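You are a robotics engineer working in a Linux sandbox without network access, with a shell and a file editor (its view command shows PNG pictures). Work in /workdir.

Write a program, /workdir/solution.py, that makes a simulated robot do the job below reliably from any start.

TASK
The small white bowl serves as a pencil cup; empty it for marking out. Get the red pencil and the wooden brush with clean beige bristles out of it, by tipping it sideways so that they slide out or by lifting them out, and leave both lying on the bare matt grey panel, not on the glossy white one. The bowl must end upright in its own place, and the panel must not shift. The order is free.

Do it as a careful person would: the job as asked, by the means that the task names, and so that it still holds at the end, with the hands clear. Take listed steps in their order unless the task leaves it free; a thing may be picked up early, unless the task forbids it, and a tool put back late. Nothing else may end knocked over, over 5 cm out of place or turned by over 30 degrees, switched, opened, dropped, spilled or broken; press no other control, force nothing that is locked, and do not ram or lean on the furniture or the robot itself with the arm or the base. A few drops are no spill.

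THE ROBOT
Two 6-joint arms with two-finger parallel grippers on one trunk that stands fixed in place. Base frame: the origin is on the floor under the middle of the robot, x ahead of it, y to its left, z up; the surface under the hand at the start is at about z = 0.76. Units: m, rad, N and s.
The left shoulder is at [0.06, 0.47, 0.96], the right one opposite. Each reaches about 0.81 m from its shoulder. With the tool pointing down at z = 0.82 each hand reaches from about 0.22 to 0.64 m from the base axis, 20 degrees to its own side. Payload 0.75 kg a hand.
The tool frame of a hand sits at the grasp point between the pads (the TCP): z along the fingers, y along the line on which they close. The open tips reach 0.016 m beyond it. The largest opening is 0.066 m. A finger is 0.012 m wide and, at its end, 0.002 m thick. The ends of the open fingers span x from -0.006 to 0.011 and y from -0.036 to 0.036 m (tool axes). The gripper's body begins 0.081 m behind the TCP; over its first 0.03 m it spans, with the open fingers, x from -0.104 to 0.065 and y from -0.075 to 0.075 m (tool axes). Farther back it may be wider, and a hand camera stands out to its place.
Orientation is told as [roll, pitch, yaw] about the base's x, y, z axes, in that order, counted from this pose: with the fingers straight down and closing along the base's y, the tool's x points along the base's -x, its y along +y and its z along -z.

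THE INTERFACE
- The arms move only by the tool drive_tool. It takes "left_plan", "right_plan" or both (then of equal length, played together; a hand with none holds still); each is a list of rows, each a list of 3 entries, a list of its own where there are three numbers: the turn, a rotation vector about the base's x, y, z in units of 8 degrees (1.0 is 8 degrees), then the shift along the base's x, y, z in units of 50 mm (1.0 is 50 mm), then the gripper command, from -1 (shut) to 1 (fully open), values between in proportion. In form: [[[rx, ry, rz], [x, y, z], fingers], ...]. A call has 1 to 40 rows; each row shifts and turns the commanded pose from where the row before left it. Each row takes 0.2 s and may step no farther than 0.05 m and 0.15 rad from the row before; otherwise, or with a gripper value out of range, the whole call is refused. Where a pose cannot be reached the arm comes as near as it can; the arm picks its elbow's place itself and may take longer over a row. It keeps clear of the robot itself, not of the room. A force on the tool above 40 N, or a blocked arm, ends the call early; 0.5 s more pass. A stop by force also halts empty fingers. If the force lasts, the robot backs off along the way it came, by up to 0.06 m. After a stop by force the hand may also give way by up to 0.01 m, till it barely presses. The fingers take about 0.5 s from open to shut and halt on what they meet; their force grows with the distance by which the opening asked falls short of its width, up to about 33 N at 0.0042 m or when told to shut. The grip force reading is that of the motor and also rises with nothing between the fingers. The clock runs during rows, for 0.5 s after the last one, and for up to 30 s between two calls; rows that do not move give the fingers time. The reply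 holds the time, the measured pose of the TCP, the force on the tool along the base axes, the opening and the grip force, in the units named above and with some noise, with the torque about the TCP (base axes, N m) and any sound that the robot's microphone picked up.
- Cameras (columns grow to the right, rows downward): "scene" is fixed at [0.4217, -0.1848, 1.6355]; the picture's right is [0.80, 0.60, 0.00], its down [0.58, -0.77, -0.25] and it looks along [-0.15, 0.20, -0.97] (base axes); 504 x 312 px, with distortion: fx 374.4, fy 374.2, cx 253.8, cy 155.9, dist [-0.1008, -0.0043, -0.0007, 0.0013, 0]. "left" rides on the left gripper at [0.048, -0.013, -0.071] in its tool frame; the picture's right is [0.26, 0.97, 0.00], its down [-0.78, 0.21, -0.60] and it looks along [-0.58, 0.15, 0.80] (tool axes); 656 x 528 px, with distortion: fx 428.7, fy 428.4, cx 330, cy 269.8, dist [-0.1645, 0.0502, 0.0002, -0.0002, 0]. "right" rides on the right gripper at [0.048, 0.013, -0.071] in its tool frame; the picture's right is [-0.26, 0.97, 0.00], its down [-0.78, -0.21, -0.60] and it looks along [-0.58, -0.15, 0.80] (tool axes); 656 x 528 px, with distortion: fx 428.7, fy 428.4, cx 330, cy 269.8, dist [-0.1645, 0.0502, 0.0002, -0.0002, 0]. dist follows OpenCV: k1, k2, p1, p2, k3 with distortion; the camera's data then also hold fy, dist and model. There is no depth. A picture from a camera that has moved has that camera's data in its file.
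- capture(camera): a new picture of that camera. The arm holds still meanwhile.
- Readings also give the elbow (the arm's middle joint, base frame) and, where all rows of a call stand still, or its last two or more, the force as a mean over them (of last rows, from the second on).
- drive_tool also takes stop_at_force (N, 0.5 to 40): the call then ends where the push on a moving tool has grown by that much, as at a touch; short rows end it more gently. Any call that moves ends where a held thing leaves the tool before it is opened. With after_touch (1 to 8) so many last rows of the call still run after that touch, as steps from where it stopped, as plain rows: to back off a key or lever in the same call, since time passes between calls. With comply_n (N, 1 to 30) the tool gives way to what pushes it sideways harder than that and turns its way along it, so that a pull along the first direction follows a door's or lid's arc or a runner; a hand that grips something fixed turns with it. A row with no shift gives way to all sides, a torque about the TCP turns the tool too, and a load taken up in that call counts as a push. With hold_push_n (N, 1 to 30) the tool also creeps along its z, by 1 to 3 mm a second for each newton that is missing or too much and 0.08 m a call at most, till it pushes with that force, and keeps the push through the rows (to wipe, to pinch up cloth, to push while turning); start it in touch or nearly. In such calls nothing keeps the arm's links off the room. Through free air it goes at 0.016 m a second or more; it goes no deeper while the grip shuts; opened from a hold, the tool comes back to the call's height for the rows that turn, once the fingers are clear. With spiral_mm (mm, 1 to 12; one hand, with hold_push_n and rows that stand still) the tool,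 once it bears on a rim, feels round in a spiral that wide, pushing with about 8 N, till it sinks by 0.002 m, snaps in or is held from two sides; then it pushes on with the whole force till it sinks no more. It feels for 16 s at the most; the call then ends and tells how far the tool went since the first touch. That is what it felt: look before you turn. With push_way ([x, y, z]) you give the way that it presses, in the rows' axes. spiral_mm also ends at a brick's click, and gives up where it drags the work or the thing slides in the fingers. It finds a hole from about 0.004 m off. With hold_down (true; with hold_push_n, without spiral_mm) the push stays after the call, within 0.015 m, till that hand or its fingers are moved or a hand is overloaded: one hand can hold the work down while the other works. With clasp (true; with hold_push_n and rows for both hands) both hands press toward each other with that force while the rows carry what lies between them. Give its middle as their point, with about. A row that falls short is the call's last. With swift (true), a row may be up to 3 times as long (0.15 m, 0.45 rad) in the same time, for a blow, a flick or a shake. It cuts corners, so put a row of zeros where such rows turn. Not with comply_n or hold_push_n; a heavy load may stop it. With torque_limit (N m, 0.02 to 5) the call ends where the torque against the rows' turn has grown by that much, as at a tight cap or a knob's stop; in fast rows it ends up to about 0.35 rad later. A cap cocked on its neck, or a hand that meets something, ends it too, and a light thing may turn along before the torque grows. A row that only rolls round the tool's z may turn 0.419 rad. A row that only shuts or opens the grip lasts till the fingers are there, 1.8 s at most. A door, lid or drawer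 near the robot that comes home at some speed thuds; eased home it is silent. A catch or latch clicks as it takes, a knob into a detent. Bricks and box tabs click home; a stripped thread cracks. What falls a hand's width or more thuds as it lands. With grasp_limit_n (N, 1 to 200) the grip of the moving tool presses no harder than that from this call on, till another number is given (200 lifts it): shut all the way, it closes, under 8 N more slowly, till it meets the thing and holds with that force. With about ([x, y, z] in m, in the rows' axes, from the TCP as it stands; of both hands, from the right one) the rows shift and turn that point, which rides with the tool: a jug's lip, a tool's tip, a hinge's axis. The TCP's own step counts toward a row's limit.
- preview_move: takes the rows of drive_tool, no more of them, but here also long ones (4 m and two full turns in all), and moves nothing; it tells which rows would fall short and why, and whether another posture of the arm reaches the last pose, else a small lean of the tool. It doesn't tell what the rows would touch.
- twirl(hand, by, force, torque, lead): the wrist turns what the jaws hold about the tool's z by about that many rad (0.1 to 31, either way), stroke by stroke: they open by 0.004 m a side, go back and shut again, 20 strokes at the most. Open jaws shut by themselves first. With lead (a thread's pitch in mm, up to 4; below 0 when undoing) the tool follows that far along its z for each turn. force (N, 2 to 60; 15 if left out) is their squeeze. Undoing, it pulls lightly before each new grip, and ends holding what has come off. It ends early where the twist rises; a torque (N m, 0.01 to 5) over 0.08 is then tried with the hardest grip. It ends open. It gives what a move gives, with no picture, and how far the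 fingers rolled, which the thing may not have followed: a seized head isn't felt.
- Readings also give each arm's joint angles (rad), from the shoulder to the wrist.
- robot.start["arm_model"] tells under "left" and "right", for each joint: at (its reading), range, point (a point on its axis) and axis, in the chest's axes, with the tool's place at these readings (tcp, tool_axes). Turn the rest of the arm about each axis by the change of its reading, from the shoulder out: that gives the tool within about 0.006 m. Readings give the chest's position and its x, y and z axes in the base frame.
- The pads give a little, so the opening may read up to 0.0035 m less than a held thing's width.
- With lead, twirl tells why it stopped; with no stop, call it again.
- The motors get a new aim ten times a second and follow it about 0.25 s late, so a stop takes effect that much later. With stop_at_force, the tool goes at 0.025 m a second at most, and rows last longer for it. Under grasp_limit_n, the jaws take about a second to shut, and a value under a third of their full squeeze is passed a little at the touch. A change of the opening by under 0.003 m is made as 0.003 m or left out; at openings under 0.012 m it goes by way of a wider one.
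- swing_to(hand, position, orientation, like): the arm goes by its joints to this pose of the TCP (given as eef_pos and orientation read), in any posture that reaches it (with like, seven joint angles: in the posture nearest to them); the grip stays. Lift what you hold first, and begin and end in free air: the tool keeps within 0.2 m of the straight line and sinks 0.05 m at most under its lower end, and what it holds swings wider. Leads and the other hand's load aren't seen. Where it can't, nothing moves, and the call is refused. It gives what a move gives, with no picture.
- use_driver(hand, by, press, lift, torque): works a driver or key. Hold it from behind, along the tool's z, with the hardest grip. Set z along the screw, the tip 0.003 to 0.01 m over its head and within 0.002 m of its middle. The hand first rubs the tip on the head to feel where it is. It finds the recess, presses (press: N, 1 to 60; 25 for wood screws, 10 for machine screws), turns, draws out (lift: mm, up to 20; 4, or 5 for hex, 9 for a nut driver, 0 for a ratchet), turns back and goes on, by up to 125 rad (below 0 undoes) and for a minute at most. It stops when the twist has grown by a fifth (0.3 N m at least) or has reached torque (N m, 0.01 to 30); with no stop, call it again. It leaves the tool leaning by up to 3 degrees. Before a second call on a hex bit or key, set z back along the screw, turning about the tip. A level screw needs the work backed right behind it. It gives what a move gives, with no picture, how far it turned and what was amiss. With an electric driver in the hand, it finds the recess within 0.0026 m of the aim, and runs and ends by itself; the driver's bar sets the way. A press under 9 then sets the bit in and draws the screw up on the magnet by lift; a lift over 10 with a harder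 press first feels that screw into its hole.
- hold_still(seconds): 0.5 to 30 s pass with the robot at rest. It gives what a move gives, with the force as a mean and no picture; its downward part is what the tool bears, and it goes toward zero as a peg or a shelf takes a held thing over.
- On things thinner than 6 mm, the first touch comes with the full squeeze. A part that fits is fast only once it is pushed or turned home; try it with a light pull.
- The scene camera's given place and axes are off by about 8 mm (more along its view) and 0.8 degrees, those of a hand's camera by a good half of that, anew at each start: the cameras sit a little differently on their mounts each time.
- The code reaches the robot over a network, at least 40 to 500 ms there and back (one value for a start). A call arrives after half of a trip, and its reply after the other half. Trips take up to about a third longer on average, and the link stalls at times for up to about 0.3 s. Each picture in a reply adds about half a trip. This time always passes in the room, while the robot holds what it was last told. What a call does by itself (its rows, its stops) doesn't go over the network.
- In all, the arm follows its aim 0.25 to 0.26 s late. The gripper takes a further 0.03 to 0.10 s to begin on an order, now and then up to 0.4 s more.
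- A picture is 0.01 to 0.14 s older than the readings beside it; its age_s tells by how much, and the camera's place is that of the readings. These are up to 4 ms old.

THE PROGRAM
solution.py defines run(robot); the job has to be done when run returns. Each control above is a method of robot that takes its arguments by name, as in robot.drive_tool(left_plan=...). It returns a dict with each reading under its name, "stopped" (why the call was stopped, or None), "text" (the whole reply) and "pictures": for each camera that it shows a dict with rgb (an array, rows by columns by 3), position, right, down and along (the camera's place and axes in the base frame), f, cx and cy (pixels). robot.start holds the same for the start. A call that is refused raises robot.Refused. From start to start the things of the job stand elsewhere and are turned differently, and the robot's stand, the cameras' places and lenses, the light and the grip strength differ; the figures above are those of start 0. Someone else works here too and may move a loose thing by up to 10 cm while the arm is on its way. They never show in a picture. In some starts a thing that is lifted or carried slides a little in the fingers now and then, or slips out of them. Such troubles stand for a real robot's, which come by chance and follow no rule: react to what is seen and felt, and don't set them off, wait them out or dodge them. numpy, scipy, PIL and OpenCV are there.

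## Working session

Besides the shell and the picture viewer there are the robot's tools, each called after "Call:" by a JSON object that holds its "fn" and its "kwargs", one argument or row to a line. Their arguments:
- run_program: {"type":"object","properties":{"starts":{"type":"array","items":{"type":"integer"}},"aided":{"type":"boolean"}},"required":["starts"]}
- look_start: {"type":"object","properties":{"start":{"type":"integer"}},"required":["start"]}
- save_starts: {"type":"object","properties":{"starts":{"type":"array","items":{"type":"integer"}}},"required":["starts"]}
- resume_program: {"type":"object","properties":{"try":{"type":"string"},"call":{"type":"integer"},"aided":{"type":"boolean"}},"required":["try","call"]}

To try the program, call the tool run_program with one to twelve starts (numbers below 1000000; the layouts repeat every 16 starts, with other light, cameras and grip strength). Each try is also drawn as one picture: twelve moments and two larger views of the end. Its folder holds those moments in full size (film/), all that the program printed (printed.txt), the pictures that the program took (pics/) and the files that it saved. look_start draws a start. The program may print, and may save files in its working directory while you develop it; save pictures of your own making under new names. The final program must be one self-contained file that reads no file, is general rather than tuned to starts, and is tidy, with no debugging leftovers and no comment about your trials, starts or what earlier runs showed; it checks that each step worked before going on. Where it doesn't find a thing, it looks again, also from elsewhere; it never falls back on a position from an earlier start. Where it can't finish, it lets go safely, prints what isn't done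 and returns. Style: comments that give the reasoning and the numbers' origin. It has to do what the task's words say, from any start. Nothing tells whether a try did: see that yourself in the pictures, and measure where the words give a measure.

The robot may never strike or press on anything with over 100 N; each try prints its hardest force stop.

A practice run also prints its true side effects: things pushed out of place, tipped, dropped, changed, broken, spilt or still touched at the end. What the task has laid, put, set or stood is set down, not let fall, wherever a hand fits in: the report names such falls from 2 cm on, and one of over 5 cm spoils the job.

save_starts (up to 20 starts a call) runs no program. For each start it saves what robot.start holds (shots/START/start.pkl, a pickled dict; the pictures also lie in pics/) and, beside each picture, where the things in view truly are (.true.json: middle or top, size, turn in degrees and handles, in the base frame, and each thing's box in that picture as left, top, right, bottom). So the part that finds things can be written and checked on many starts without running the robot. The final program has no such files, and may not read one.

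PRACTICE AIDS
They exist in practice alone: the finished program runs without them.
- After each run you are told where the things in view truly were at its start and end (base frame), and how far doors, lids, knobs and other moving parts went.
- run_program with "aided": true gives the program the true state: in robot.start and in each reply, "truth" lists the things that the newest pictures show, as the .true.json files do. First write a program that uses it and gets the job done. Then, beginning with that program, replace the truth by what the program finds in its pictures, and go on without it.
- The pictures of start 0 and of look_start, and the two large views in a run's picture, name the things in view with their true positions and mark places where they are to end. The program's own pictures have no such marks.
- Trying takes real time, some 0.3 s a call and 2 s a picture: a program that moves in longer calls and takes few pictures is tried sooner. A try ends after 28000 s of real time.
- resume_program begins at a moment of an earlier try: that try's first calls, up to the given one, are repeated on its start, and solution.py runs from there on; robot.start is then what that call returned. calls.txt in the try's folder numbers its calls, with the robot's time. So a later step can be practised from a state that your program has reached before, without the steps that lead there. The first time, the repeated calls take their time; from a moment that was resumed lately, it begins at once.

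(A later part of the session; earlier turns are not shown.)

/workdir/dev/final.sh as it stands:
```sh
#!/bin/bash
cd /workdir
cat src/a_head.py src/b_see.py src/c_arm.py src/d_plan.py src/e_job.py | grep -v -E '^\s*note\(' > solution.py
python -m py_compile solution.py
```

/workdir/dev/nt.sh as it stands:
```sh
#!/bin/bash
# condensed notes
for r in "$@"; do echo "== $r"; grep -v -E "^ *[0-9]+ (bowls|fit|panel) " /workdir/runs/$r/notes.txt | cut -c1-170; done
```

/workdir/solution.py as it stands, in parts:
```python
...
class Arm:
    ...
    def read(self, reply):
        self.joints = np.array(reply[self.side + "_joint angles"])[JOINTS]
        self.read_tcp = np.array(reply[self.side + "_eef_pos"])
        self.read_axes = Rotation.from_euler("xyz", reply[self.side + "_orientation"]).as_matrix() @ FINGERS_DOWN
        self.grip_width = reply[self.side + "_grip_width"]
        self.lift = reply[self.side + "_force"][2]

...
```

```bash
cd /workdir && dev/nt.sh 044_start156 044_start148 | grep -v "close fit" | cut -c1-200 | head -130
```

```text
== 044_start156
  0 MODE E
  5    TRUE pencil [435.  99. 810.] -90.0 23 [0.778, 0.842]
  5    TRUE paint brush [460.  99. 809.] -93.0 20 [0.776, 0.842]
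  7 seek bowl [300. 300. 760.] None
  9    TRUE small bowl [450.  60. 786.] -90.0 0 [0.76, 0.811]
  9 seek bowl [480. 300. 760.] None
 11 seek bowl [300. 180. 760.] None
 13    TRUE bare panel [ 389. -119.  764.] -4.0 0 [0.76, 0.768]
 13 seek bowl [480. 180. 760.] [bowl [446.  68.]]
 15 again [bowl [454.  64.]]
 17 seek panel [300. 300. 760.] None
 19 seek panel [480. 300. 760.] None
 21 seek panel [300. 180. 760.] None
 23 seek panel [480. 180. 760.] None
 25 seek panel [300.  60. 760.] None
 27 seek panel [480.  60. 760.] None
 30 seek panel [300. -60. 760.] [panel [ 416. -118.] yaw 0.0]
 32 again [panel [ 404. -126.] yaw 0.0]
 37 seek pencil [454.  64. 811.] [pen [440.9 100.2 811.1] yaw 89.8 rise 22.0]
 39 seek brush [454.  64. 811.] [bru [464.6  98.1 811.1] yaw 88.0 rise 24.8]
 40 survey [panel [ 404. -126.] yaw 0.0] [454.  64. 811.] [pen [440.9 100.2 811.1] yaw 89.8 rise 22.0] [bru [464.6  98.1 811.1] yaw 88.0 rise 24.8]
 40 plan [right c=2.3 final=True s=-12 way=-1 lean=15 -> [pen [ 428.  -126.   771.8] yaw 70.0 rise 0.0]]
 50 plan [right c=3.2 final=True s=-18 way=-1 lean=20 -> [pen [ 411.8 -116.2  771.8] yaw 69.7 rise 0.0]]
 58 at grasp [ 1.6  0.3 -0.7] [ 0.02  0.06 -0.06]
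 59 grip 0.0061
 65 at release [ 0.2 -0.4 -1. ] [pen [ 411.9 -116.6  782.9] yaw 69.8 rise -0.1]
 70    TRUE pencil [ 416. -121.  772.] -115.0 18 [0.767, 0.777]
 72 seek bowl [454.  64. 811.] [bowl [454.  64.]]
 75 seek panel [ 404. -126.  768.] [panel [ 398. -108.] yaw -3.0]
 81 seek pencil [ 411.8 -116.2  771.8] [pen [ 428.9 -109.1  768. ] yaw 66.5 rise 0.0]
 84 seek brush [464.6  98.1 811.1] [bru [464.7  97.7 811.3] yaw 86.6 rise 23.5]
 85 survey [panel [ 398. -108.] yaw -3.0] [454.  64. 811.] [pen [ 428.9 -109.1  768. ] yaw 66.5 rise 0.0] [bru [464.7  97.7 811.3] yaw 86.6 rise 23.5]
 85 plan [left c=1.8 final=True s=-2 way=1 lean=-25 -> [bru [ 350.1 -105.5  772. ] yaw 92.0 rise 0.0]]
 95 plan [left c=2.4 final=True s=-6 way=1 lean=-30 -> [bru [ 339.9 -113.7  772. ] yaw 79.3 rise 0.0]]
103 at grasp [ 0.9 -0.5  1.2] [ 0.18  0.08 -0.03]
104 grip 0.0136
110 at release [-0.2  1.3 -3. ] [bru [ 339.7 -112.4  783.9] yaw 79.4 rise 0.3]
115    TRUE paint brush [ 339. -114.  772.] -99.0 0 [0.767, 0.777]
117 seek bowl [454.  64. 811.] [bowl [452.  60.]]
120 seek panel [ 398. -108.  768.] [panel [ 398. -106.] yaw -3.0]
126 seek pencil [ 428.9 -109.1  768. ] [pen [ 429.9 -106.8  768. ] yaw 66.5 rise 0.0]
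128 seek brush [ 339.9 -113.7  772. ] [bru [ 349.6 -106.   768. ] yaw 83.5 rise 0.0]
129 survey [panel [ 398. -106.] yaw -3.0] [452.  60. 811.] [pen [ 429.9 -106.8  768. ] yaw 66.5 rise 0.0] [bru [ 349.6 -106.   768. ] yaw 83.5 rise 0.0]
129 cpu 39.0
== 044_start148
  0 MODE E
  5    TRUE pencil [485. 199. 810.] -90.0 23 [0.778, 0.842]
  5    TRUE paint brush [510. 199. 809.] -93.0 20 [0.776, 0.842]
  7    TRUE small bowl [500. 160. 786.] -90.0 0 [0.76, 0.811]
  7 seek pencil [496. 162. 811.] [pen [482.8 201.  811. ] yaw 91.7 rise 21.3]
  8 survey [panel [ 438. -152.] yaw 36.0] [496. 162. 811.] [pen [482.8 201.  811. ] yaw 91.7 rise 21.3] [bru [505.5 198.1 811.1] yaw 88.8 rise 22.6]
  8 plan [left c=4.0 final=False s=-9 way=1 lean=-10 -> [bru [315.  30. 764.] yaw 90.0 rise 0.0]]
 10    TRUE bare panel [ 437. -152.  764.] -145.0 0 [0.76, 0.768]
 18 plan [left c=3.5 final=False s=-9 way=1 lean=-5 -> [bru [315.  30. 764.] yaw 90.0 rise 0.0]]
 26 at grasp [-0.3 -1.7  5.2] [0.43 0.2  0.21]
 27 grip 0.0138
 28 STOPPED stopped in row 7 (left hand): the held thing left the tool; the commanded pose is now the measured one time: 48.5 | left_eef_pos: [0.506, 0.1885, 0.8635] | le
 28 SETBACK Setback('the left arm stopped: stopped in row 7 (left hand): the held thing left the tool; the commanded pose is now the measured one')
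 32    TRUE paint brush [505. 204. 809.] -95.0 28 [0.767, 0.852]
 34 seek pencil [482.8 201.  811. ] [pen [479.2 194.  811. ] yaw 90.5 rise 20.5]
 35 survey [panel [ 434. -158.] yaw 36.0] [490. 156. 811.] [pen [479.2 194.  811. ] yaw 90.5 rise 20.5] [bru [494.  198.7 810.9] yaw 83.4 rise 22.9]
 35 plan [left c=7.7 final=False s=-9 way=1 lean=-10 -> [pen [315.   30.  763.8] yaw 90.0 rise 0.0]]
 43 plan [left c=6.6 final=False s=-14 way=1 lean=-10 -> [pen [315.   30.  763.8] yaw 90.0 rise 0.0]]
 51 at grasp [0.2 0.1 0.2] [ 0.01 -0.1  -0.08]
 52 grip 0.0055
 58 at release [-1.4  1.2 -1.1] [pen [313.5  31.3 774.7] yaw 90.3 rise 0.2]
 63    TRUE pencil [314.  38. 764.] -89.0 18 [0.759, 0.769]
 65 seek pencil [315.   30.  763.8] [pen [299.9  33.6 768. ] yaw 89.3 rise 0.0]
 66 survey [panel [ 432. -158.] yaw 36.0] [490. 158. 811.] [pen [299.9  33.6 768. ] yaw 89.3 rise 0.0] [bru [493.2 198.9 810.9] yaw 83.8 rise 22.9]
 66 plan [right c=0.3 final=True s=-0 way=-1 lean=0 -> [pen [ 451.4 -143.9  771.8] yaw 106.0 rise 0.0]]
 76 plan [right c=0.4 final=True s=-0 way=-1 lean=0 -> [pen [ 456.6 -139.3  771.8] yaw 104.7 rise 0.0]]
 84 felt 0.0000 0.0020 12.4
 84 at grasp [ 0.9  0.7 -2. ] [-0.03  0.35 -0.56]
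 85 eased [314.8  35.1 779.2]
 86 grip 0.0062
 92 at release [ 1.1 -0.4  1. ] [pen [ 457.7 -139.6  773.9] yaw 104.5 rise 0.1]
 97    TRUE pencil [ 458. -137.  772.] -75.0 36 [0.766, 0.777]
 99 seek pencil [ 456.6 -139.3  771.8] [pen [ 461.3 -138.3  768. ] yaw 105.6 rise 0.0]
100 survey [panel [ 436. -152.] yaw 36.0] [494. 162. 811.] [pen [ 461.3 -138.3  768. ] yaw 105.6 rise 0.0] [bru [497.9 204.  810.9] yaw 83.8 rise 22.9]
100 plan [left c=4.5 final=False s=-9 way=-1 lean=-10 -> [bru [315.  30. 764.] yaw -90.0 rise 0.0]]
108 plan [left c=4.5 final=False s=-7 way=1 lean=-20 -> [bru [315.  30. 764.] yaw 90.0 rise 0.0]]
117 at grasp [-0.6  0.5  0.5] [ 0.09  0.01 -0.01]
118 grip 0.0139
124 at release [-0.2 -0.7  0.9] [bru [314.8  29.3 777.7] yaw 90.0 rise -0.1]
129    TRUE paint brush [312.  33. 764.] -92.0 0 [0.759, 0.769]
131 seek pencil [ 461.3 -138.3  768. ] [pen [ 459.7 -144.5  768. ] yaw 105.6 rise 0.0]
132 survey [panel [ 434. -158.] yaw 36.0] [492. 156. 811.] [pen [ 459.7 -144.5  768. ] yaw 105.6 rise 0.0] [bru [304.2  24.9 768. ] yaw 88.4 rise 0.0]
132 plan [right c=0.1 final=True s=-0 way=-1 lean=0 -> [bru [ 411.3 -174.5  772. ] yaw 106.0 rise 0.0]]
140 plan [right c=0.1 final=True s=-0 way=-1 lean=0 -> [bru [ 414.1 -168.8  772. ] yaw 104.7 rise 0.0]]
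148 at grasp [-0.8 -1.2 -2. ] [ 0.06 -0.04  0.4 ]
149 grip 0.0134
155 at release [-0.8 -0.4 -0.6] [bru [ 413.3 -169.2  775.1] yaw 104.9 rise 0.2]
160    TRUE paint brush [ 413. -166.  772.] -74.0 0 [0.767, 0.777]
162 seek pencil [ 459.7 -144.5  768. ] [pen [ 461.5 -137.9  768. ] yaw 105.5 rise 0.0]
163 survey [panel [ 436. -152.] yaw 36.0] [494. 162. 811.] [pen [ 461.5 -137.9  768. ] yaw 105.5 rise 0.0] [bru [ 413.4 -168.1  768. ] yaw 106.9 rise 0.0]
163 cpu 30.7
```

```bash
cd /workdir && dev/final.sh && awk 'length>120' solution.py; python -m pyflakes solution.py; sed -n '/^class Job/,$p' solution.py | head -125; wc -l solution.py
```

```text
class Job:
    """Surveys the bench and moves one stick at a time, till both are seen lying on the panel."""

    def __init__(self, robot):
        self.robot = robot
        self.troubles = (Setback, robot.Refused, ValueError)  # the last is a fit that breaks down
        self.arms = [Arm(robot, side) for side in ("left", "right")]
        self.pending = list(KINDS)
        self.scene_shift = np.zeros(3)
        self.known = {}    # each thing as it was last seen or put
        self.laid = {}     # what a hand has set down on the panel, and where; not what fell there
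        self.taken = None  # the last hold, and the place that its stick came from
        self.failed = []   # the planned holds that came to nothing
        self.places = []   # of the bowl and the panel, each time that the fixed camera has shown both

    def park(self):
        for arm in self.arms:
            arm.rise(CLEAR_Z + 0.04)
        for arm in self.arms:
            arm.park()

    def nearer(self, place):
        return min(self.arms, key=lambda arm: np.linalg.norm(place - arm.shoulder))

    def overview(self, place):
        """A picture of a place from above, by the nearer hand."""
        arm = self.nearer(place)
        next(other for other in self.arms if other is not arm).park()
        arm.move(viewpoint(arm, np.r_[place[:2], TABLE_Z], 0.0, 0.36))
        return arm.look()

    def seek(self, name, find, *near):
        """Has the hands look for a thing that the scene camera does not show: where it was last, at these
        other things, and then all over the bench. Returns what `find` makes of a picture, or None."""
        likely = [thing.middle for thing in (self.known.get(name), *near) if thing]
        # The views overlap by a stick's length, so that one of them shows it whole.
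        sweep = [np.array([x, y, TABLE_Z]) for y, x in product(np.linspace(0.30, -0.30, 6), (0.30, 0.48))]
        for place in likely + sweep:
            with suppress(Setback):
                thing = find(self.overview(place))
                if thing and thing.apart(place) > 0.08:
                    # Seen aslant, it is off by up to 7 cm for the hand's unknown lean.
                    thing = find(self.overview(thing.middle))
                if thing:
                    return thing
        return None

    def survey(self):
        """Finds the bowl, the panel and the sticks, as far as any camera shows them."""
        self.park()
        view = Picture(self.robot.capture(camera="scene")["pictures"]["scene"]).shifted(self.scene_shift)
        bowl, panel = find_bowl(view), find_panel(view)
        if bowl and panel:
            self.places.append(np.array([bowl.middle, panel.middle]) - self.scene_shift)
            found = {kind: find_stick(view, kind, bowl, panel) for kind in KINDS}
        else:
            # Light has blinded the scene camera. A hand's view of the mat between the arms stands in for it.
            bowl, panel, found = bowl or self.seek("bowl", find_bowl), panel or self.seek("panel", find_panel), {}
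            if not (bowl and panel):
                raise Setback("the bowl or the grey panel is not in sight")
            view = self.overview(np.array([0.33, 0.01, TABLE_Z]))
        for kind in KINDS:
            found[kind] = found.get(kind) or self.seek(
                kind, lambda picture: find_stick(anchored(picture, bowl, panel), kind, bowl, panel), bowl, panel)
        self.park()
        sticks = {kind: stick for kind, stick in found.items() if stick}
        self.known.update(sticks, bowl=bowl, panel=panel)
        return Bench(view, panel, bowl, sticks)

    def second_look(self, bench, kind):
        """The bench with a stick on the panel measured from close by, if the nearer hand can do that."""
        arm, yaw = self.nearer(bench.panel.middle), wrap(np.arctan2(*bench.sticks[kind].axis[1::-1]), np.pi)
        with suppress(Setback):
            bench, _ = inspect_sticks(arm, inspect_panel(arm, bench, yaw), kind, yaw)
        self.park()
        return bench

    def take_stock(self):
        """Surveys the bench. A stick is done if it was set down by hand and is now seen
        on the panel, and not across the other."""
        bench = self.survey()
        for kind, stick in bench.sticks.items():
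            # Glare can hide half of the paint from afar, and then a stick only seems to jut over the edge.
            if kind in self.laid and bench.panel.margin(stick.middle) > 0 and not lies_on(stick, bench.panel):
                bench = self.second_look(bench, kind)
        done = [kind for kind, stick in bench.sticks.items()
                if kind in self.laid and lies_on(stick, bench.panel)
                and all(other.distance(stick.line(50)).min() > 0 for other in bench.others(kind))]
        self.pending = [kind for kind in KINDS if kind not in done]
        return bench

    def choose(self, bench, kinds, arms):
        """The best next move of one of these kinds with one of these arms."""
        plans = [plan_move(bench.sticks[kind], bench, arm, self.arms, self.failed)
                 for kind, arm in product(kinds, arms)]
        if not any(plans):
            raise Setback("what is left is out of sight, out of reach or has no room for the fingers")
        return min(filter(None, plans), key=lambda plan: plan.cost)

    def move_one(self, survey, kinds):
        """Plans a move from the survey, plans it anew from the hand's own measurements, and makes it."""
        plan = self.choose(survey, kinds, self.arms)
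        kind, arm = plan.hold.stick.kind, plan.hold.arm
        try:
            bench = inspect_panel(arm, survey, yaw_of(plan.hold, plan.spot))
            if self.places:
                # Later plans profit from what the hand tells of the scene camera's error, which is under 4 cm.
                self.scene_shift = np.clip(bench.panel.middle - self.places[-1][1], -0.04, 0.04)
            bench, seen = inspect_sticks(arm, bench, kind, yaw_of(plan.hold, bench.sticks[kind]))
            measured = [each for each in kinds if len(seen.get(each, ())) == len(seen[kind])]
            plan = self.choose(bench, measured, [arm])
            self.follow(plan, bench, seen[plan.hold.stick.kind])
        except self.troubles:
            self.failed.append(plan.hold)
            raise

    def follow(self, plan, bench, seen):
        """Takes the stick, carries it and sets it down; each step raises a Setback if it fails."""
        stick = close_in(plan.hold, bench, seen)
        self.laid.pop(stick.kind, None)
        hold = take(plan.hold, stick)
        self.taken, self.known[stick.kind] = (hold, stick), plan.spot
        carry(hold, plan.spot)
        lay(hold, plan.spot, bench.floor(plan.spot.middle))
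        if plan.final:
1343 solution.py
python3.13: No module named pyflakes
```

```bash
cd /workdir && sed -i 's/# Light has blinded the scene camera. A hand/# The scene camera is blinded or blocked. A hand/' src/e_job.py && dev/final.sh && awk 'length>120' solution.py; cp solution.py dev/final_v5.py; python - <<'EOF'
import ast,sys
src=open('/workdir/solution.py').read(); t=ast.parse(src)
names={n.id for n in ast.walk(t) if isinstance(n,ast.Name)}|{n.attr for n in ast.walk(t) if isinstance(n,ast.Attribute)}
for n in ast.walk(t):
    if isinstance(n,(ast.FunctionDef,ast.ClassDef)) and n.name not in names and not n.name.startswith('__'): print('unused',n.name)
    if isinstance(n,(ast.Import,ast.ImportFrom)):
        for a in n.names:
            if (a.asname or a.name) not in names: print('unused import',a.name)
import builtins
defined={n.name for n in ast.walk(t) if isinstance(n,(ast.FunctionDef,ast.ClassDef))}|{n.id for n in ast.walk(t) if isinstance(n,ast.Name) and isinstance(n.ctx,ast.Store)}|{a.arg for n in ast.walk(t) if isinstance(n,ast.arguments) for a in n.args+[x for x in (n.vararg,n.kwarg) if x]}|{a.asname or a.name for n in ast.walk(t) if isinstance(n,(ast.Import,ast.ImportFrom)) for a in n.names}|set(dir(builtins))|{n.name for n in ast.walk(t) if isinstance(n,ast.ExceptHandler)}
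print('undefined',{n.id for n in ast.walk(t) if isinstance(n,ast.Name)}-defined)
EOF
```

```text
undefined {'fine'}
```

Call:
{"fn": "run_program", "kwargs": {
  "starts": [162,163,164,165,166,167,168,169,170,171,172,173]
}}

```text
start 162: the program ran to its end; ended at 106 s after 63 calls; force stops 0; side effects: none; picture: runs/045_start162/film.png
truly, at the start (base frame, m): pencil middle [0.485, 0.049, 0.81], turned -90.0 degrees; bare panel top [0.465, -0.208, 0.768], turned -109.0 degrees; paint brush middle [0.51, 0.049, 0.809], turned -93.0 degrees; bare panel middle [0.465, -0.208, 0.764], turned -107.0 degrees; small bowl middle [0.5, 0.01, 0.786], turned -90.0 degrees; unpainted slat middle [0.63, 0.442, 0.764], turned -91.0 degrees
truly, at the end (base frame, m): pencil middle [0.472, -0.19, 0.772], turned -178.0 degrees; bare panel top [0.465, -0.208, 0.768], turned -109.0 degrees; paint brush middle [0.459, -0.248, 0.772], turned 173.0 degrees; glue brush middle [0.59, -0.513, 0.764], turned 38.0 degrees; chipped pebble middle [0.556, -0.64, 0.768], turned 111.0 degrees; bare panel middle [0.465, -0.208, 0.764], turned -107.0 degrees; small veined angular pebble middle [0.565, -0.63, 0.767], turned 22.0 degrees; round pebble middle [0.55, -0.656, 0.769], turned -29.0 degrees; unpainted slat middle [0.63, 0.442, 0.764], turned -91.0 degrees; speckled round pebble middle [0.55, -0.673, 0.767], turned -142.0 degrees; large angular pebble middle [0.579, -0.641, 0.771], turned -136.0 degrees; veined angular pebble middle [0.569, -0.664, 0.767], turned 40.0 degrees; small veined round pebble middle [0.549, -0.687, 0.767], turned -80.0 degrees; unpainted slat middle [0.636, 0.394, 0.764], turned -90.0 degrees; speckled long pebble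 middle [0.562, -0.679, 0.766], turned 34.0 degrees; long pebble middle [0.602, -0.63, 0.767], turned 14.0 degrees
The pencil lies on the grey panel.
The brush lies on the grey panel.

start 163: the program ran to its end; ended at 171 s after 107 calls; force stops 0; side effects: none; picture: runs/045_start163/film.png
truly, at the start (base frame, m): pencil middle [0.435, 0.049, 0.81], turned -90.0 degrees; bare panel top [0.321, -0.201, 0.768], turned -102.0 degrees; paint brush middle [0.46, 0.049, 0.809], turned -93.0 degrees; small bowl middle [0.45, 0.01, 0.786], turned -90.0 degrees; bare panel middle [0.321, -0.201, 0.764], turned -100.0 degrees; unpainted slat middle [0.58, 0.25, 0.764], turned -89.0 degrees; painted board middle [0.655, -0.164, 0.764], turned -91.0 degrees; red-tipped slat middle [0.677, -0.232, 0.772], turned -92.0 degrees; blue-dabbed slat middle [0.681, -0.205, 0.772], turned -91.0 degrees; red-streaked slat middle [0.682, -0.172, 0.772], turned -92.0 degrees; pink-and-green slat middle [0.682, -0.139, 0.772], turned -90.0 degrees; unpainted slat middle [0.586, 0.298, 0.764], turned -90.0 degrees; paper sheet middle [0.65, -0.35, 0.76], its own corners [[0.501, -0.245, 0.76], [0.501, -0.455, 0.761], [0.798, -0.455, 0.761], [0.798, -0.245, 0.76]], 100% lying open; glued panel middle [0.657, -0.343, 0.764], turned -88.0 degrees; red-blotched slat middle [0.682, -0.109, 0.772], turned -88.0 degrees
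truly, at the end (base frame, m): pencil middle [0.326, -0.18, 0.772], turned -169.0 degrees; bare panel top [0.321, -0.201, 0.768], turned -102.0 degrees; paint brush middle [0.316, -0.231, 0.772], turned -170.0 degrees; glue brush middle [0.54, -0.513, 0.764], turned 38.0 degrees; veined round pebble middle [0.491, -0.64, 0.767], turned 66.0 degrees; chipped pebble middle [0.506, -0.64, 0.768], turned 111.0 degrees; small veined angular pebble middle [0.515, -0.63, 0.767], turned 22.0 degrees; unpainted slat middle [0.58, 0.442, 0.764], turned -91.0 degrees; bare panel middle [0.321, -0.201, 0.764], turned -100.0 degrees; large angular pebble middle [0.529, -0.641, 0.771], turned -136.0 degrees; unpainted slat middle [0.586, 0.394, 0.764], turned -90.0 degrees; veined angular pebble middle [0.518, -0.664, 0.767], turned 40.0 degrees; long pebble middle [0.552, -0.63, 0.767], turned 14.0 degrees; unpainted slat middle [0.58, 0.346, 0.764], turned -87.0 degrees; angular pebble middle [0.537, -0.665, 0.769], turned -60.0 degrees; angular pebble middle [0.546, -0.65, 0.768], turned 112.0 degrees
Setback: the right arm stopped: stopped in row 7 (right hand): the held thing left the tool; the commanded pose is now the measured one
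Setback: the right arm stopped: stopped in row 7 (right hand): the held thing left the tool; the commanded pose is now the measured one
The pencil lies on the grey panel.
The brush lies on the grey panel.

start 164: the program ran to its end; ended at 207 s after 123 calls; force stops 0; side effects: none; picture: runs/045_start164/film.png
truly, at the start (base frame, m): pencil middle [0.485, 0.199, 0.81], turned -90.0 degrees; bare panel top [0.437, -0.152, 0.768], turned -147.0 degrees; paint brush middle [0.51, 0.199, 0.809], turned -93.0 degrees; bare panel middle [0.437, -0.152, 0.764], turned -145.0 degrees; small bowl middle [0.5, 0.16, 0.786], turned -90.0 degrees; glue brush middle [0.59, -0.363, 0.764], turned 38.0 degrees; paper sheet middle [0.7, -0.2, 0.76], its own corners [[0.551, -0.095, 0.76], [0.551, -0.305, 0.761], [0.848, -0.305, 0.761], [0.848, -0.095, 0.76]], 100% lying open; glued panel middle [0.707, -0.193, 0.764], turned -88.0 degrees; painted board middle [0.705, -0.014, 0.764], turned -91.0 degrees; red-tipped slat middle [0.727, -0.082, 0.772], turned -92.0 degrees; blue-dabbed slat middle [0.731, -0.055, 0.772], turned -91.0 degrees; red-streaked slat middle [0.732, -0.022, 0.772], turned -92.0 degrees; pink-and-green slat middle [0.732, 0.011, 0.772], turned -90.0 degrees; red-blotched slat middle [0.733, 0.041, 0.772], turned -88.0 degrees; unpainted slat middle [0.63, 0.4, 0.764], turned -89.0 degrees; chipped pebble middle [0.556, -0.49, 0.768], turned 111.0 degrees
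truly, at the end (base frame, m): pencil middle [0.412, -0.167, 0.772], turned -74.0 degrees; bare panel top [0.437, -0.152, 0.768], turned -147.0 degrees; paint brush middle [0.454, -0.132, 0.772], turned -74.0 degrees; round pebble middle [0.55, -0.506, 0.769], turned -29.0 degrees; small long pebble middle [0.55, -0.478, 0.766], turned -166.0 degrees; speckled round pebble middle [0.549, -0.523, 0.767], turned -142.0 degrees; chipped pebble middle [0.556, -0.49, 0.768], turned 111.0 degrees; small veined round pebble middle [0.549, -0.537, 0.767], turned -80.0 degrees; speckled round pebble middle [0.55, -0.555, 0.767], turned 147.0 degrees; round pebble middle [0.545, -0.574, 0.77], turned 125.0 degrees; small veined angular pebble middle [0.565, -0.48, 0.767], turned 22.0 degrees; speckled long pebble middle [0.562, -0.53, 0.766], turned 34.0 degrees; veined angular pebble middle [0.568, -0.514, 0.767], turned 40.0 degrees; speckled round pebble middle [0.565, -0.544, 0.77], turned -163.0 degrees; speckled round pebble middle [0.547, -0.596, 0.768], turned -159.0 degrees; large angular pebble middle [0.579, -0.491, 0.771], turned -136.0 degrees
The pencil lies on the grey panel.
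The brush lies on the grey panel.

start 165: the program ran to its end; ended at 321 s after 152 calls; force stops 0; side effects: none; picture: runs/045_start165/film.png
truly, at the start (base frame, m): pencil middle [0.485, 0.199, 0.81], turned -90.0 degrees; bare panel top [0.419, -0.128, 0.768], turned -112.0 degrees; paint brush middle [0.51, 0.199, 0.809], turned -93.0 degrees; bare panel middle [0.419, -0.128, 0.764], turned -110.0 degrees; small bowl middle [0.5, 0.16, 0.786], turned -90.0 degrees; unpainted slat middle [0.63, 0.4, 0.764], turned -89.0 degrees; unpainted slat middle [0.636, 0.448, 0.764], turned -90.0 degrees; unpainted slat middle [0.63, 0.496, 0.764], turned -87.0 degrees; unpainted slat middle [0.636, 0.544, 0.764], turned -90.0 degrees; red-blotched slat middle [0.733, 0.041, 0.772], turned -88.0 degrees
truly, at the end (base frame, m): pencil middle [0.412, -0.146, 0.772], turned 134.0 degrees; bare panel top [0.419, -0.128, 0.768], turned -112.0 degrees; paint brush middle [0.437, -0.106, 0.772], turned -39.0 degrees; veined round pebble middle [0.541, -0.49, 0.767], turned 66.0 degrees; small long pebble middle [0.55, -0.478, 0.766], turned -166.0 degrees; round pebble middle [0.55, -0.506, 0.769], turned -29.0 degrees; speckled round pebble middle [0.549, -0.523, 0.767], turned -142.0 degrees; chipped pebble middle [0.556, -0.49, 0.768], turned 111.0 degrees; small veined round pebble middle [0.549, -0.537, 0.767], turned -80.0 degrees; small veined angular pebble middle [0.565, -0.48, 0.767], turned 22.0 degrees; speckled round pebble middle [0.55, -0.555, 0.767], turned 147.0 degrees; round pebble middle [0.545, -0.574, 0.77], turned 125.0 degrees; speckled long pebble middle [0.562, -0.53, 0.766], turned 34.0 degrees; veined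 angular pebble middle [0.568, -0.514, 0.767], turned 40.0 degrees; speckled round pebble middle [0.565, -0.544, 0.77], turned -163.0 degrees; large angular pebble middle [0.579, -0.491, 0.771], turned -136.0 degrees
The pencil lies on the grey panel.
The brush lies on the grey panel.

start 166: the program ran to its end; ended at 98 s after 63 calls; force stops 0; side effects: none; picture: runs/045_start166/film.png
truly, at the start (base frame, m): pencil middle [0.435, 0.099, 0.81], turned -90.0 degrees; bare panel top [0.362, -0.15, 0.768], turned -98.0 degrees; paint brush middle [0.46, 0.099, 0.809], turned -93.0 degrees; bare panel middle [0.362, -0.15, 0.764], turned -96.0 degrees; small bowl middle [0.45, 0.06, 0.786], turned -90.0 degrees; unpainted slat middle [0.58, 0.3, 0.764], turned -89.0 degrees; unpainted slat middle [0.586, 0.348, 0.764], turned -90.0 degrees; unpainted slat middle [0.58, 0.396, 0.764], turned -87.0 degrees; paper sheet middle [0.65, -0.3, 0.76], its own corners [[0.502, -0.195, 0.76], [0.502, -0.405, 0.761], [0.798, -0.405, 0.761], [0.799, -0.195, 0.76]], 100% lying open; red-tipped slat middle [0.677, -0.182, 0.772], turned -92.0 degrees; glued panel middle [0.657, -0.293, 0.764], turned -88.0 degrees; painted board middle [0.655, -0.114, 0.764], turned -91.0 degrees; blue-dabbed slat middle [0.681, -0.155, 0.772], turned -91.0 degrees; unpainted slat middle [0.586, 0.444, 0.764], turned -90.0 degrees; red-streaked slat middle [0.682, -0.122, 0.772], turned -92.0 degrees; pink-and-green slat middle [0.682, -0.088, 0.772], turned -90.0 degrees
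truly, at the end (base frame, m): pencil middle [0.358, -0.12, 0.772], turned -164.0 degrees; bare panel top [0.362, -0.15, 0.768], turned -98.0 degrees; paint brush middle [0.358, -0.164, 0.772], turned -162.0 degrees; veined round pebble middle [0.491, -0.59, 0.767], turned 66.0 degrees; chipped pebble middle [0.506, -0.59, 0.768], turned 111.0 degrees; round pebble middle [0.5, -0.606, 0.769], turned -29.0 degrees; small veined angular pebble middle [0.515, -0.58, 0.767], turned 22.0 degrees; speckled round pebble middle [0.5, -0.623, 0.767], turned -142.0 degrees; glue brush middle [0.54, -0.463, 0.764], turned 38.0 degrees; large angular pebble middle [0.529, -0.591, 0.771], turned -136.0 degrees; small veined round pebble middle [0.499, -0.637, 0.767], turned -80.0 degrees; veined angular pebble middle [0.519, -0.614, 0.767], turned 40.0 degrees; speckled long pebble middle [0.512, -0.629, 0.766], turned 34.0 degrees; speckled round pebble middle [0.5, -0.655, 0.767], turned 147.0 degrees; speckled round pebble middle [0.515, -0.644, 0.77], turned -163.0 degrees; long pebble middle [0.552, -0.58, 0.767], turned 14.0 degrees
The pencil lies on the grey panel.
The brush lies on the grey panel.

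start 167: the program ran to its end; ended at 104 s after 65 calls; force stops 0; side effects: none; picture: runs/045_start167/film.png
truly, at the start (base frame, m): pencil middle [0.435, 0.099, 0.81], turned -90.0 degrees; bare panel top [0.321, -0.14, 0.768], turned 166.0 degrees; paint brush middle [0.46, 0.099, 0.809], turned -93.0 degrees; bare panel middle [0.321, -0.14, 0.764], turned 168.0 degrees; small bowl middle [0.45, 0.06, 0.786], turned -90.0 degrees; painted board middle [0.655, -0.114, 0.764], turned -91.0 degrees; red-streaked slat middle [0.682, -0.122, 0.772], turned -92.0 degrees; blue-dabbed slat middle [0.681, -0.155, 0.772], turned -91.0 degrees; red-tipped slat middle [0.677, -0.182, 0.772], turned -92.0 degrees; pink-and-green slat middle [0.682, -0.089, 0.772], turned -90.0 degrees; red-blotched slat middle [0.682, -0.059, 0.772], turned -88.0 degrees; paper sheet middle [0.65, -0.3, 0.76], its own corners [[0.501, -0.195, 0.76], [0.501, -0.405, 0.761], [0.798, -0.405, 0.761], [0.798, -0.195, 0.76]], 100% lying open; glued panel middle [0.657, -0.293, 0.764], turned -88.0 degrees; glue brush middle [0.54, -0.463, 0.764], turned 38.0 degrees; unpainted slat middle [0.58, 0.3, 0.764], turned -89.0 degrees; unpainted slat middle [0.586, 0.348, 0.764], turned -90.0 degrees
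truly, at the end (base frame, m): pencil middle [0.339, -0.146, 0.772], turned -77.0 degrees; bare panel top [0.321, -0.14, 0.768], turned 166.0 degrees; paint brush middle [0.291, -0.13, 0.772], turned -83.0 degrees; veined round pebble middle [0.491, -0.59, 0.767], turned 66.0 degrees; chipped pebble middle [0.506, -0.59, 0.768], turned 111.0 degrees; round pebble middle [0.5, -0.606, 0.769], turned -29.0 degrees; small veined angular pebble middle [0.515, -0.58, 0.767], turned 22.0 degrees; speckled round pebble middle [0.499, -0.623, 0.767], turned -142.0 degrees; glue brush middle [0.54, -0.463, 0.764], turned 38.0 degrees; large angular pebble middle [0.529, -0.591, 0.771], turned -136.0 degrees; small veined round pebble middle [0.499, -0.637, 0.767], turned -80.0 degrees; veined angular pebble middle [0.518, -0.614, 0.767], turned 40.0 degrees; speckled long pebble middle [0.512, -0.629, 0.766], turned 34.0 degrees; speckled round pebble middle [0.5, -0.655, 0.767], turned 147.0 degrees; speckled round pebble middle [0.515, -0.644, 0.77], turned -163.0 degrees; long pebble middle [0.552, -0.58, 0.767], turned 14.0 degrees
The pencil lies on the grey panel.
The brush lies on the grey panel.

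start 168: the program ran to its end; ended at 126 s after 63 calls; force stops 0; side effects: none; picture: runs/045_start168/film.png
truly, at the start (base frame, m): pencil middle [0.435, 0.149, 0.81], turned -90.0 degrees; bare panel top [0.352, -0.099, 0.768], turned 150.0 degrees; paint brush middle [0.46, 0.149, 0.809], turned -93.0 degrees; bare panel middle [0.352, -0.099, 0.764], turned 152.0 degrees; small bowl middle [0.45, 0.11, 0.786], turned -90.0 degrees; unpainted slat middle [0.58, 0.35, 0.764], turned -89.0 degrees; unpainted slat middle [0.586, 0.398, 0.764], turned -90.0 degrees; unpainted slat middle [0.58, 0.446, 0.764], turned -87.0 degrees; unpainted slat middle [0.586, 0.494, 0.764], turned -90.0 degrees; painted board middle [0.655, -0.064, 0.764], turned -91.0 degrees; lid middle [0.78, 0.25, 0.806], turned -90.0 degrees; red-tipped slat middle [0.677, -0.132, 0.772], turned -92.0 degrees; blue-dabbed slat middle [0.681, -0.105, 0.772], turned -91.0 degrees; unpainted slat middle [0.58, 0.542, 0.764], turned -91.0 degrees; red-streaked slat middle [0.682, -0.072, 0.772], turned -92.0 degrees; lid middle [0.78, 0.16, 0.806], turned -90.0 degrees
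truly, at the end (base frame, m): pencil middle [0.37, -0.109, 0.772], turned -91.0 degrees; bare panel top [0.352, -0.099, 0.768], turned 150.0 degrees; paint brush middle [0.321, -0.081, 0.772], turned -100.0 degrees; veined round pebble middle [0.491, -0.54, 0.767], turned 66.0 degrees; small long pebble middle [0.5, -0.528, 0.766], turned -166.0 degrees; round pebble middle [0.5, -0.556, 0.769], turned -29.0 degrees; chipped pebble middle [0.506, -0.54, 0.768], turned 111.0 degrees; small veined angular pebble middle [0.515, -0.53, 0.767], turned 22.0 degrees; speckled round pebble middle [0.499, -0.573, 0.767], turned -142.0 degrees; small veined round pebble middle [0.499, -0.587, 0.767], turned -80.0 degrees; large angular pebble middle [0.529, -0.541, 0.771], turned -136.0 degrees; veined angular pebble middle [0.518, -0.564, 0.767], turned 40.0 degrees; speckled long pebble middle [0.512, -0.579, 0.766], turned 34.0 degrees; speckled round pebble middle [0.5, -0.605, 0.767], turned 147.0 degrees; speckled round pebble middle [0.515, -0.594, 0.77], turned -163.0 degrees; round pebble middle [0.495, -0.624, 0.77], turned 125.0 degrees
The pencil lies on the grey panel.
The brush lies on the grey panel.

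start 169: the program ran to its end; ended at 127 s after 63 calls; force stops 0; side effects: none; picture: runs/045_start169/film.png
truly, at the start (base frame, m): pencil middle [0.435, 0.149, 0.81], turned -90.0 degrees; bare panel top [0.353, -0.082, 0.768], turned -1.0 degrees; paint brush middle [0.46, 0.149, 0.809], turned -93.0 degrees; bare panel middle [0.353, -0.082, 0.764], turned 1.0 degrees; small bowl middle [0.45, 0.11, 0.786], turned -90.0 degrees; unpainted slat middle [0.58, 0.35, 0.764], turned -89.0 degrees; painted board middle [0.655, -0.064, 0.764], turned -91.0 degrees; unpainted slat middle [0.586, 0.398, 0.764], turned -90.0 degrees; red-tipped slat middle [0.677, -0.132, 0.772], turned -92.0 degrees; blue-dabbed slat middle [0.681, -0.105, 0.772], turned -91.0 degrees; red-streaked slat middle [0.682, -0.072, 0.772], turned -92.0 degrees; pink-and-green slat middle [0.682, -0.039, 0.772], turned -90.0 degrees; paper sheet middle [0.65, -0.25, 0.76], its own corners [[0.501, -0.145, 0.76], [0.501, -0.355, 0.761], [0.798, -0.355, 0.761], [0.798, -0.145, 0.76]], 100% lying open; glued panel middle [0.657, -0.243, 0.764], turned -88.0 degrees; red-blotched slat middle [0.682, -0.009, 0.772], turned -88.0 degrees; unpainted slat middle [0.58, 0.446, 0.764], turned -87.0 degrees
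truly, at the end (base frame, m): pencil middle [0.322, -0.083, 0.772], turned -67.0 degrees; bare panel top [0.353, -0.082, 0.768], turned -1.0 degrees; paint brush middle [0.375, -0.088, 0.772], turned -68.0 degrees; veined round pebble middle [0.491, -0.54, 0.767], turned 66.0 degrees; small long pebble middle [0.5, -0.528, 0.766], turned -166.0 degrees; round pebble middle [0.5, -0.556, 0.769], turned -29.0 degrees; chipped pebble middle [0.506, -0.54, 0.768], turned 111.0 degrees; small veined angular pebble middle [0.515, -0.53, 0.767], turned 22.0 degrees; speckled round pebble middle [0.499, -0.573, 0.767], turned -142.0 degrees; small veined round pebble middle [0.499, -0.587, 0.767], turned -80.0 degrees; large angular pebble middle [0.529, -0.541, 0.771], turned -136.0 degrees; veined angular pebble middle [0.518, -0.564, 0.767], turned 40.0 degrees; speckled long pebble middle [0.512, -0.579, 0.766], turned 34.0 degrees; speckled round pebble middle [0.5, -0.605, 0.767], turned 147.0 degrees; speckled round pebble middle [0.515, -0.594, 0.77], turned -163.0 degrees; round pebble middle [0.495, -0.624, 0.77], turned 125.0 degrees
The pencil lies on the grey panel.
The brush lies on the grey panel.

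start 170: the program ran to its end; ended at 139 s after 94 calls; force stops 0; side effects: none; picture: runs/045_start170/film.png
truly, at the start (base frame, m): pencil middle [0.435, 0.099, 0.81], turned -90.0 degrees; bare panel top [0.429, -0.172, 0.768], turned -158.0 degrees; paint brush middle [0.46, 0.099, 0.809], turned -93.0 degrees; unpainted slat middle [0.58, 0.3, 0.764], turned -89.0 degrees; small bowl middle [0.45, 0.06, 0.786], turned -90.0 degrees; unpainted slat middle [0.586, 0.348, 0.764], turned -90.0 degrees; unpainted slat middle [0.58, 0.396, 0.764], turned -87.0 degrees; bare panel middle [0.429, -0.172, 0.764], turned -156.0 degrees; unpainted slat middle [0.586, 0.444, 0.764], turned -90.0 degrees; unpainted slat middle [0.58, 0.492, 0.764], turned -91.0 degrees; lid middle [0.78, 0.2, 0.806], turned -90.0 degrees; black paint pot middle [0.78, 0.2, 0.784], turned -90.0 degrees; lid middle [0.78, 0.11, 0.806], turned -90.0 degrees; red paint pot middle [0.78, 0.11, 0.784], turned -90.0 degrees; red-blotched slat middle [0.682, -0.059, 0.772], turned -88.0 degrees; painted board middle [0.655, -0.114, 0.764], turned -91.0 degrees
truly, at the end (base frame, m): pencil middle [0.455, -0.168, 0.772], turned -86.0 degrees; bare panel top [0.429, -0.172, 0.768], turned -158.0 degrees; paint brush middle [0.404, -0.187, 0.772], turned -86.0 degrees; veined round pebble middle [0.491, -0.59, 0.767], turned 66.0 degrees; chipped pebble middle [0.506, -0.59, 0.768], turned 111.0 degrees; round pebble middle [0.5, -0.606, 0.769], turned -29.0 degrees; small veined angular pebble middle [0.515, -0.58, 0.767], turned 22.0 degrees; glue brush middle [0.54, -0.463, 0.764], turned 38.0 degrees; speckled round pebble middle [0.5, -0.623, 0.767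], turned -142.0 degrees; large angular pebble middle [0.529, -0.591, 0.771], turned -136.0 degrees; veined angular pebble middle [0.519, -0.614, 0.767], turned 40.0 degrees; speckled long pebble middle [0.512, -0.629, 0.766], turned 34.0 degrees; long pebble middle [0.552, -0.58, 0.767], turned 14.0 degrees; speckled round pebble middle [0.515, -0.644, 0.77], turned -163.0 degrees; angular pebble middle [0.537, -0.615, 0.769], turned -60.0 degrees; angular pebble middle [0.547, -0.6, 0.768], turned 112.0 degrees
The pencil lies on the grey panel.
The brush lies on the grey panel.

start 171: the program ran to its end; ended at 91 s after 63 calls; force stops 0; side effects: none; picture: runs/045_start171/film.png
truly, at the start (base frame, m): pencil middle [0.435, 0.049, 0.81], turned -90.0 degrees; bare panel top [0.418, -0.232, 0.768], turned -72.0 degrees; paint brush middle [0.46, 0.049, 0.809], turned -93.0 degrees; small bowl middle [0.45, 0.01, 0.786], turned -90.0 degrees; bare panel middle [0.418, -0.232, 0.764], turned -70.0 degrees; unpainted slat middle [0.58, 0.25, 0.764], turned -89.0 degrees; painted board middle [0.655, -0.164, 0.764], turned -91.0 degrees; red-tipped slat middle [0.677, -0.232, 0.772], turned -92.0 degrees; blue-dabbed slat middle [0.681, -0.205, 0.772], turned -91.0 degrees; red-streaked slat middle [0.682, -0.172, 0.772], turned -92.0 degrees; pink-and-green slat middle [0.682, -0.138, 0.772], turned -90.0 degrees; paper sheet middle [0.65, -0.35, 0.76], its own corners [[0.502, -0.245, 0.76], [0.502, -0.455, 0.761], [0.798, -0.455, 0.761], [0.799, -0.245, 0.76]], 100% lying open; glued panel middle [0.657, -0.343, 0.764], turned -88.0 degrees; unpainted slat middle [0.586, 0.298, 0.764], turned -90.0 degrees; red-blotched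 slat middle [0.682, -0.109, 0.772], turned -88.0 degrees; glue brush middle [0.54, -0.513, 0.764], turned 38.0 degrees
truly, at the end (base frame, m): pencil middle [0.403, -0.2, 0.772], turned -140.0 degrees; bare panel top [0.418, -0.232, 0.768], turned -72.0 degrees; paint brush middle [0.422, -0.244, 0.772], turned -140.0 degrees; glue brush middle [0.54, -0.513, 0.764], turned 38.0 degrees; veined round pebble middle [0.491, -0.64, 0.767], turned 66.0 degrees; chipped pebble middle [0.506, -0.64, 0.768], turned 111.0 degrees; small veined angular pebble middle [0.515, -0.63, 0.767], turned 22.0 degrees; round pebble middle [0.5, -0.656, 0.769], turned -29.0 degrees; unpainted slat middle [0.58, 0.442, 0.764], turned -91.0 degrees; bare panel middle [0.418, -0.232, 0.764], turned -70.0 degrees; large angular pebble middle [0.529, -0.641, 0.771], turned -136.0 degrees; speckled round pebble middle [0.5, -0.673, 0.767], turned -142.0 degrees; unpainted slat middle [0.586, 0.394, 0.764], turned -90.0 degrees; veined angular pebble middle [0.519, -0.664, 0.767], turned 40.0 degrees; small veined round pebble middle [0.499, -0.687, 0.767], turned -80.0 degrees; long pebble middle [0.552, -0.63, 0.767], turned 14.0 degrees
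The pencil lies on the grey panel.
The brush lies on the grey panel.

start 172: the program ran to its end; ended at 137 s after 85 calls; force stops 0; side effects: none; picture: runs/045_start172/film.png
truly, at the start (base frame, m): pencil middle [0.435, 0.099, 0.81], turned -90.0 degrees; bare panel top [0.389, -0.119, 0.768], turned -6.0 degrees; paint brush middle [0.46, 0.099, 0.809], turned -93.0 degrees; bare panel middle [0.389, -0.119, 0.764], turned -4.0 degrees; small bowl middle [0.45, 0.06, 0.786], turned -90.0 degrees; painted board middle [0.655, -0.114, 0.764], turned -91.0 degrees; unpainted slat middle [0.58, 0.3, 0.764], turned -89.0 degrees; red-streaked slat middle [0.682, -0.122, 0.772], turned -92.0 degrees; blue-dabbed slat middle [0.681, -0.155, 0.772], turned -91.0 degrees; red-tipped slat middle [0.677, -0.182, 0.772], turned -92.0 degrees; pink-and-green slat middle [0.682, -0.089, 0.772], turned -90.0 degrees; red-blotched slat middle [0.682, -0.059, 0.772], turned -88.0 degrees; unpainted slat middle [0.586, 0.348, 0.764], turned -90.0 degrees; paper sheet middle [0.65, -0.3, 0.76], its own corners [[0.501, -0.195, 0.76], [0.501, -0.405, 0.761], [0.798, -0.405, 0.761], [0.798, -0.195, 0.76]], 100% lying open; glued panel middle [0.657, -0.293, 0.764], turned -88.0 degrees; unpainted slat middle [0.58, 0.396, 0.764], turned -87.0 degrees
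truly, at the end (base frame, m): pencil middle [0.367, -0.12, 0.772], turned -69.0 degrees; bare panel top [0.389, -0.119, 0.768], turned -6.0 degrees; paint brush middle [0.416, -0.119, 0.772], turned -74.0 degrees; veined round pebble middle [0.491, -0.59, 0.767], turned 66.0 degrees; chipped pebble middle [0.506, -0.59, 0.768], turned 111.0 degrees; round pebble middle [0.5, -0.606, 0.769], turned -29.0 degrees; small veined angular pebble middle [0.515, -0.58, 0.767], turned 22.0 degrees; glue brush middle [0.54, -0.463, 0.764], turned 38.0 degrees; speckled round pebble middle [0.499, -0.623, 0.767], turned -142.0 degrees; large angular pebble middle [0.529, -0.591, 0.771], turned -136.0 degrees; veined angular pebble middle [0.518, -0.614, 0.767], turned 40.0 degrees; small veined round pebble middle [0.499, -0.637, 0.767], turned -80.0 degrees; speckled long pebble middle [0.512, -0.629, 0.766], turned 34.0 degrees; long pebble middle [0.552, -0.58, 0.767], turned 14.0 degrees; speckled round pebble middle [0.515, -0.644, 0.77], turned -163.0 degrees; angular pebble middle [0.537, -0.615, 0.769], turned -60.0 degrees
Setback: the left arm stopped: stopped in row 7 (left hand): the held thing left the tool; the commanded pose is now the measured one
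The pencil lies on the grey panel.
The brush lies on the grey panel.

start 173: the program ran to its end; ended at 98 s after 63 calls; force stops 0; side effects: none; picture: runs/045_start173/film.png
truly, at the start (base frame, m): pencil middle [0.435, 0.049, 0.81], turned -90.0 degrees; bare panel top [0.393, -0.167, 0.768], turned 72.0 degrees; paint brush middle [0.46, 0.049, 0.809], turned -93.0 degrees; bare panel middle [0.393, -0.167, 0.764], turned 74.0 degrees; small bowl middle [0.45, 0.01, 0.786], turned -90.0 degrees; unpainted slat middle [0.58, 0.25, 0.764], turned -89.0 degrees; unpainted slat middle [0.586, 0.298, 0.764], turned -90.0 degrees; unpainted slat middle [0.58, 0.346, 0.764], turned -87.0 degrees; painted board middle [0.655, -0.164, 0.764], turned -91.0 degrees; red-tipped slat middle [0.677, -0.232, 0.772], turned -92.0 degrees; blue-dabbed slat middle [0.681, -0.205, 0.772], turned -91.0 degrees; red-streaked slat middle [0.682, -0.172, 0.772], turned -92.0 degrees; pink-and-green slat middle [0.682, -0.139, 0.772], turned -90.0 degrees; red-blotched slat middle [0.682, -0.109, 0.772], turned -88.0 degrees; unpainted slat middle [0.586, 0.394, 0.764], turned -90.0 degrees; paper sheet middle [0.65, -0.35, 0.76], its own corners [[0.501, -0.245, 0.76], [0.501, -0.455, 0.761], [0.798, -0.455, 0.761], [0.798, -0.245, 0.76]], 100% lying open
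truly, at the end (base frame, m): pencil middle [0.389, -0.194, 0.772], turned -175.0 degrees; bare panel top [0.393, -0.167, 0.768], turned 72.0 degrees; paint brush middle [0.404, -0.143, 0.772], turned -176.0 degrees; glue brush middle [0.54, -0.513, 0.764], turned 38.0 degrees; chipped pebble middle [0.506, -0.64, 0.768], turned 111.0 degrees; small veined angular pebble middle [0.515, -0.63, 0.767], turned 22.0 degrees; unpainted slat middle [0.58, 0.442, 0.764], turned -91.0 degrees; round pebble middle [0.5, -0.656, 0.769], turned -29.0 degrees; large angular pebble middle [0.529, -0.641, 0.771], turned -136.0 degrees; unpainted slat middle [0.586, 0.394, 0.764], turned -90.0 degrees; speckled round pebble middle [0.499, -0.673, 0.767], turned -142.0 degrees; veined angular pebble middle [0.518, -0.664, 0.767], turned 40.0 degrees; unpainted slat middle [0.58, 0.346, 0.764], turned -87.0 degrees; long pebble middle [0.552, -0.63, 0.767], turned 14.0 degrees; angular pebble middle [0.537, -0.665, 0.769], turned -60.0 degrees; angular pebble middle [0.546, -0.65, 0.768], turned 112.0 degrees
The pencil lies on the grey panel.
The brush lies on the grey panel.
```

```bash
cd /workdir && ls runs/045_start165; python dev/endcheck.py view/e45.png runs/045_start*; grep -c . runs/045_start165/calls.txt; grep -n "capture" runs/045_start165/calls.txt | awk '{print $0}' | cut -c1-80 | head -70 | paste - - - 
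```

```text
calls.txt
film
film.png
pics
printed.txt
solution.py
045_start162 bowl shift 0.3 mm radius 60.5 -> 60.6 scene pics 3
045_start163 bowl shift 1.7 mm radius 60.6 -> 60.8 scene pics 5
045_start164 bowl shift 0.9 mm radius 60.4 -> 60.7 scene pics 5
runs/045_start165 not all seen Bowl(middle=array([0.5  , 0.152, 0.811])) Bowl(middle=array([0.5  , 0.154, 0.811])) None None
045_start166 bowl shift 0.9 mm radius 60.8 -> 60.8 scene pics 3
045_start167 bowl shift 0.9 mm radius 61.3 -> 61.3 scene pics 3
045_start168 bowl shift 0.3 mm radius 60.0 -> 59.9 scene pics 3
045_start169 bowl shift 0.3 mm radius 59.8 -> 59.8 scene pics 3
045_start170 bowl shift 0.4 mm radius 61.0 -> 61.2 scene pics 4
045_start171 bowl shift 0.3 mm radius 60.2 -> 60.3 scene pics 3
045_start172 bowl shift 0.7 mm radius 62.2 -> 62.2 scene pics 4
045_start173 bowl shift 0.2 mm radius 60.8 -> 60.8 scene pics 3
152
5:5 8.3 s capture	7:7 12.5 s capture	9:9 17.4 s capture
11:11 23.0 s capture	13:13 28.0 s capture	15:15 33.4 s capture
17:17 38.3 s capture	20:20 49.7 s capture	22:22 54.7 s capture
25:25 66.0 s capture	27:27 69.2 s capture	29:29 70.4 s capture
32:32 80.9 s capture	34:34 82.2 s capture	36:36 86.5 s capture
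38:38 88.1 s capture	40:40 89.8 s capture	42:42 93.2 s capture
44:44 94.8 s capture	60:60 124.1 s capture	62:62 129.2 s capture
65:65 140.4 s capture	67:67 143.6 s capture	70:70 151.1 s capture
73:73 163.5 s capture	75:75 166.9 s capture	77:77 168.5 s capture
79:79 170.2 s capture	81:81 173.3 s capture	83:83 174.9 s capture
99:99 202.5 s capture	101:101 207.8 s capture	104:104 219.2 s capture
106:106 220.2 s capture	109:109 231.9 s capture	112:112 243.6 s capture
114:114 245.0 s capture	116:116 249.2 s capture	118:118 250.8 s capture
120:120 252.4 s capture	122:122 254.9 s capture	124:124 256.5 s capture
141:141 285.7 s capture	143:143 291.0 s capture	146:146 302.4 s capture
149:149 311.2 s capture	151:151 315.1 s capture	
```

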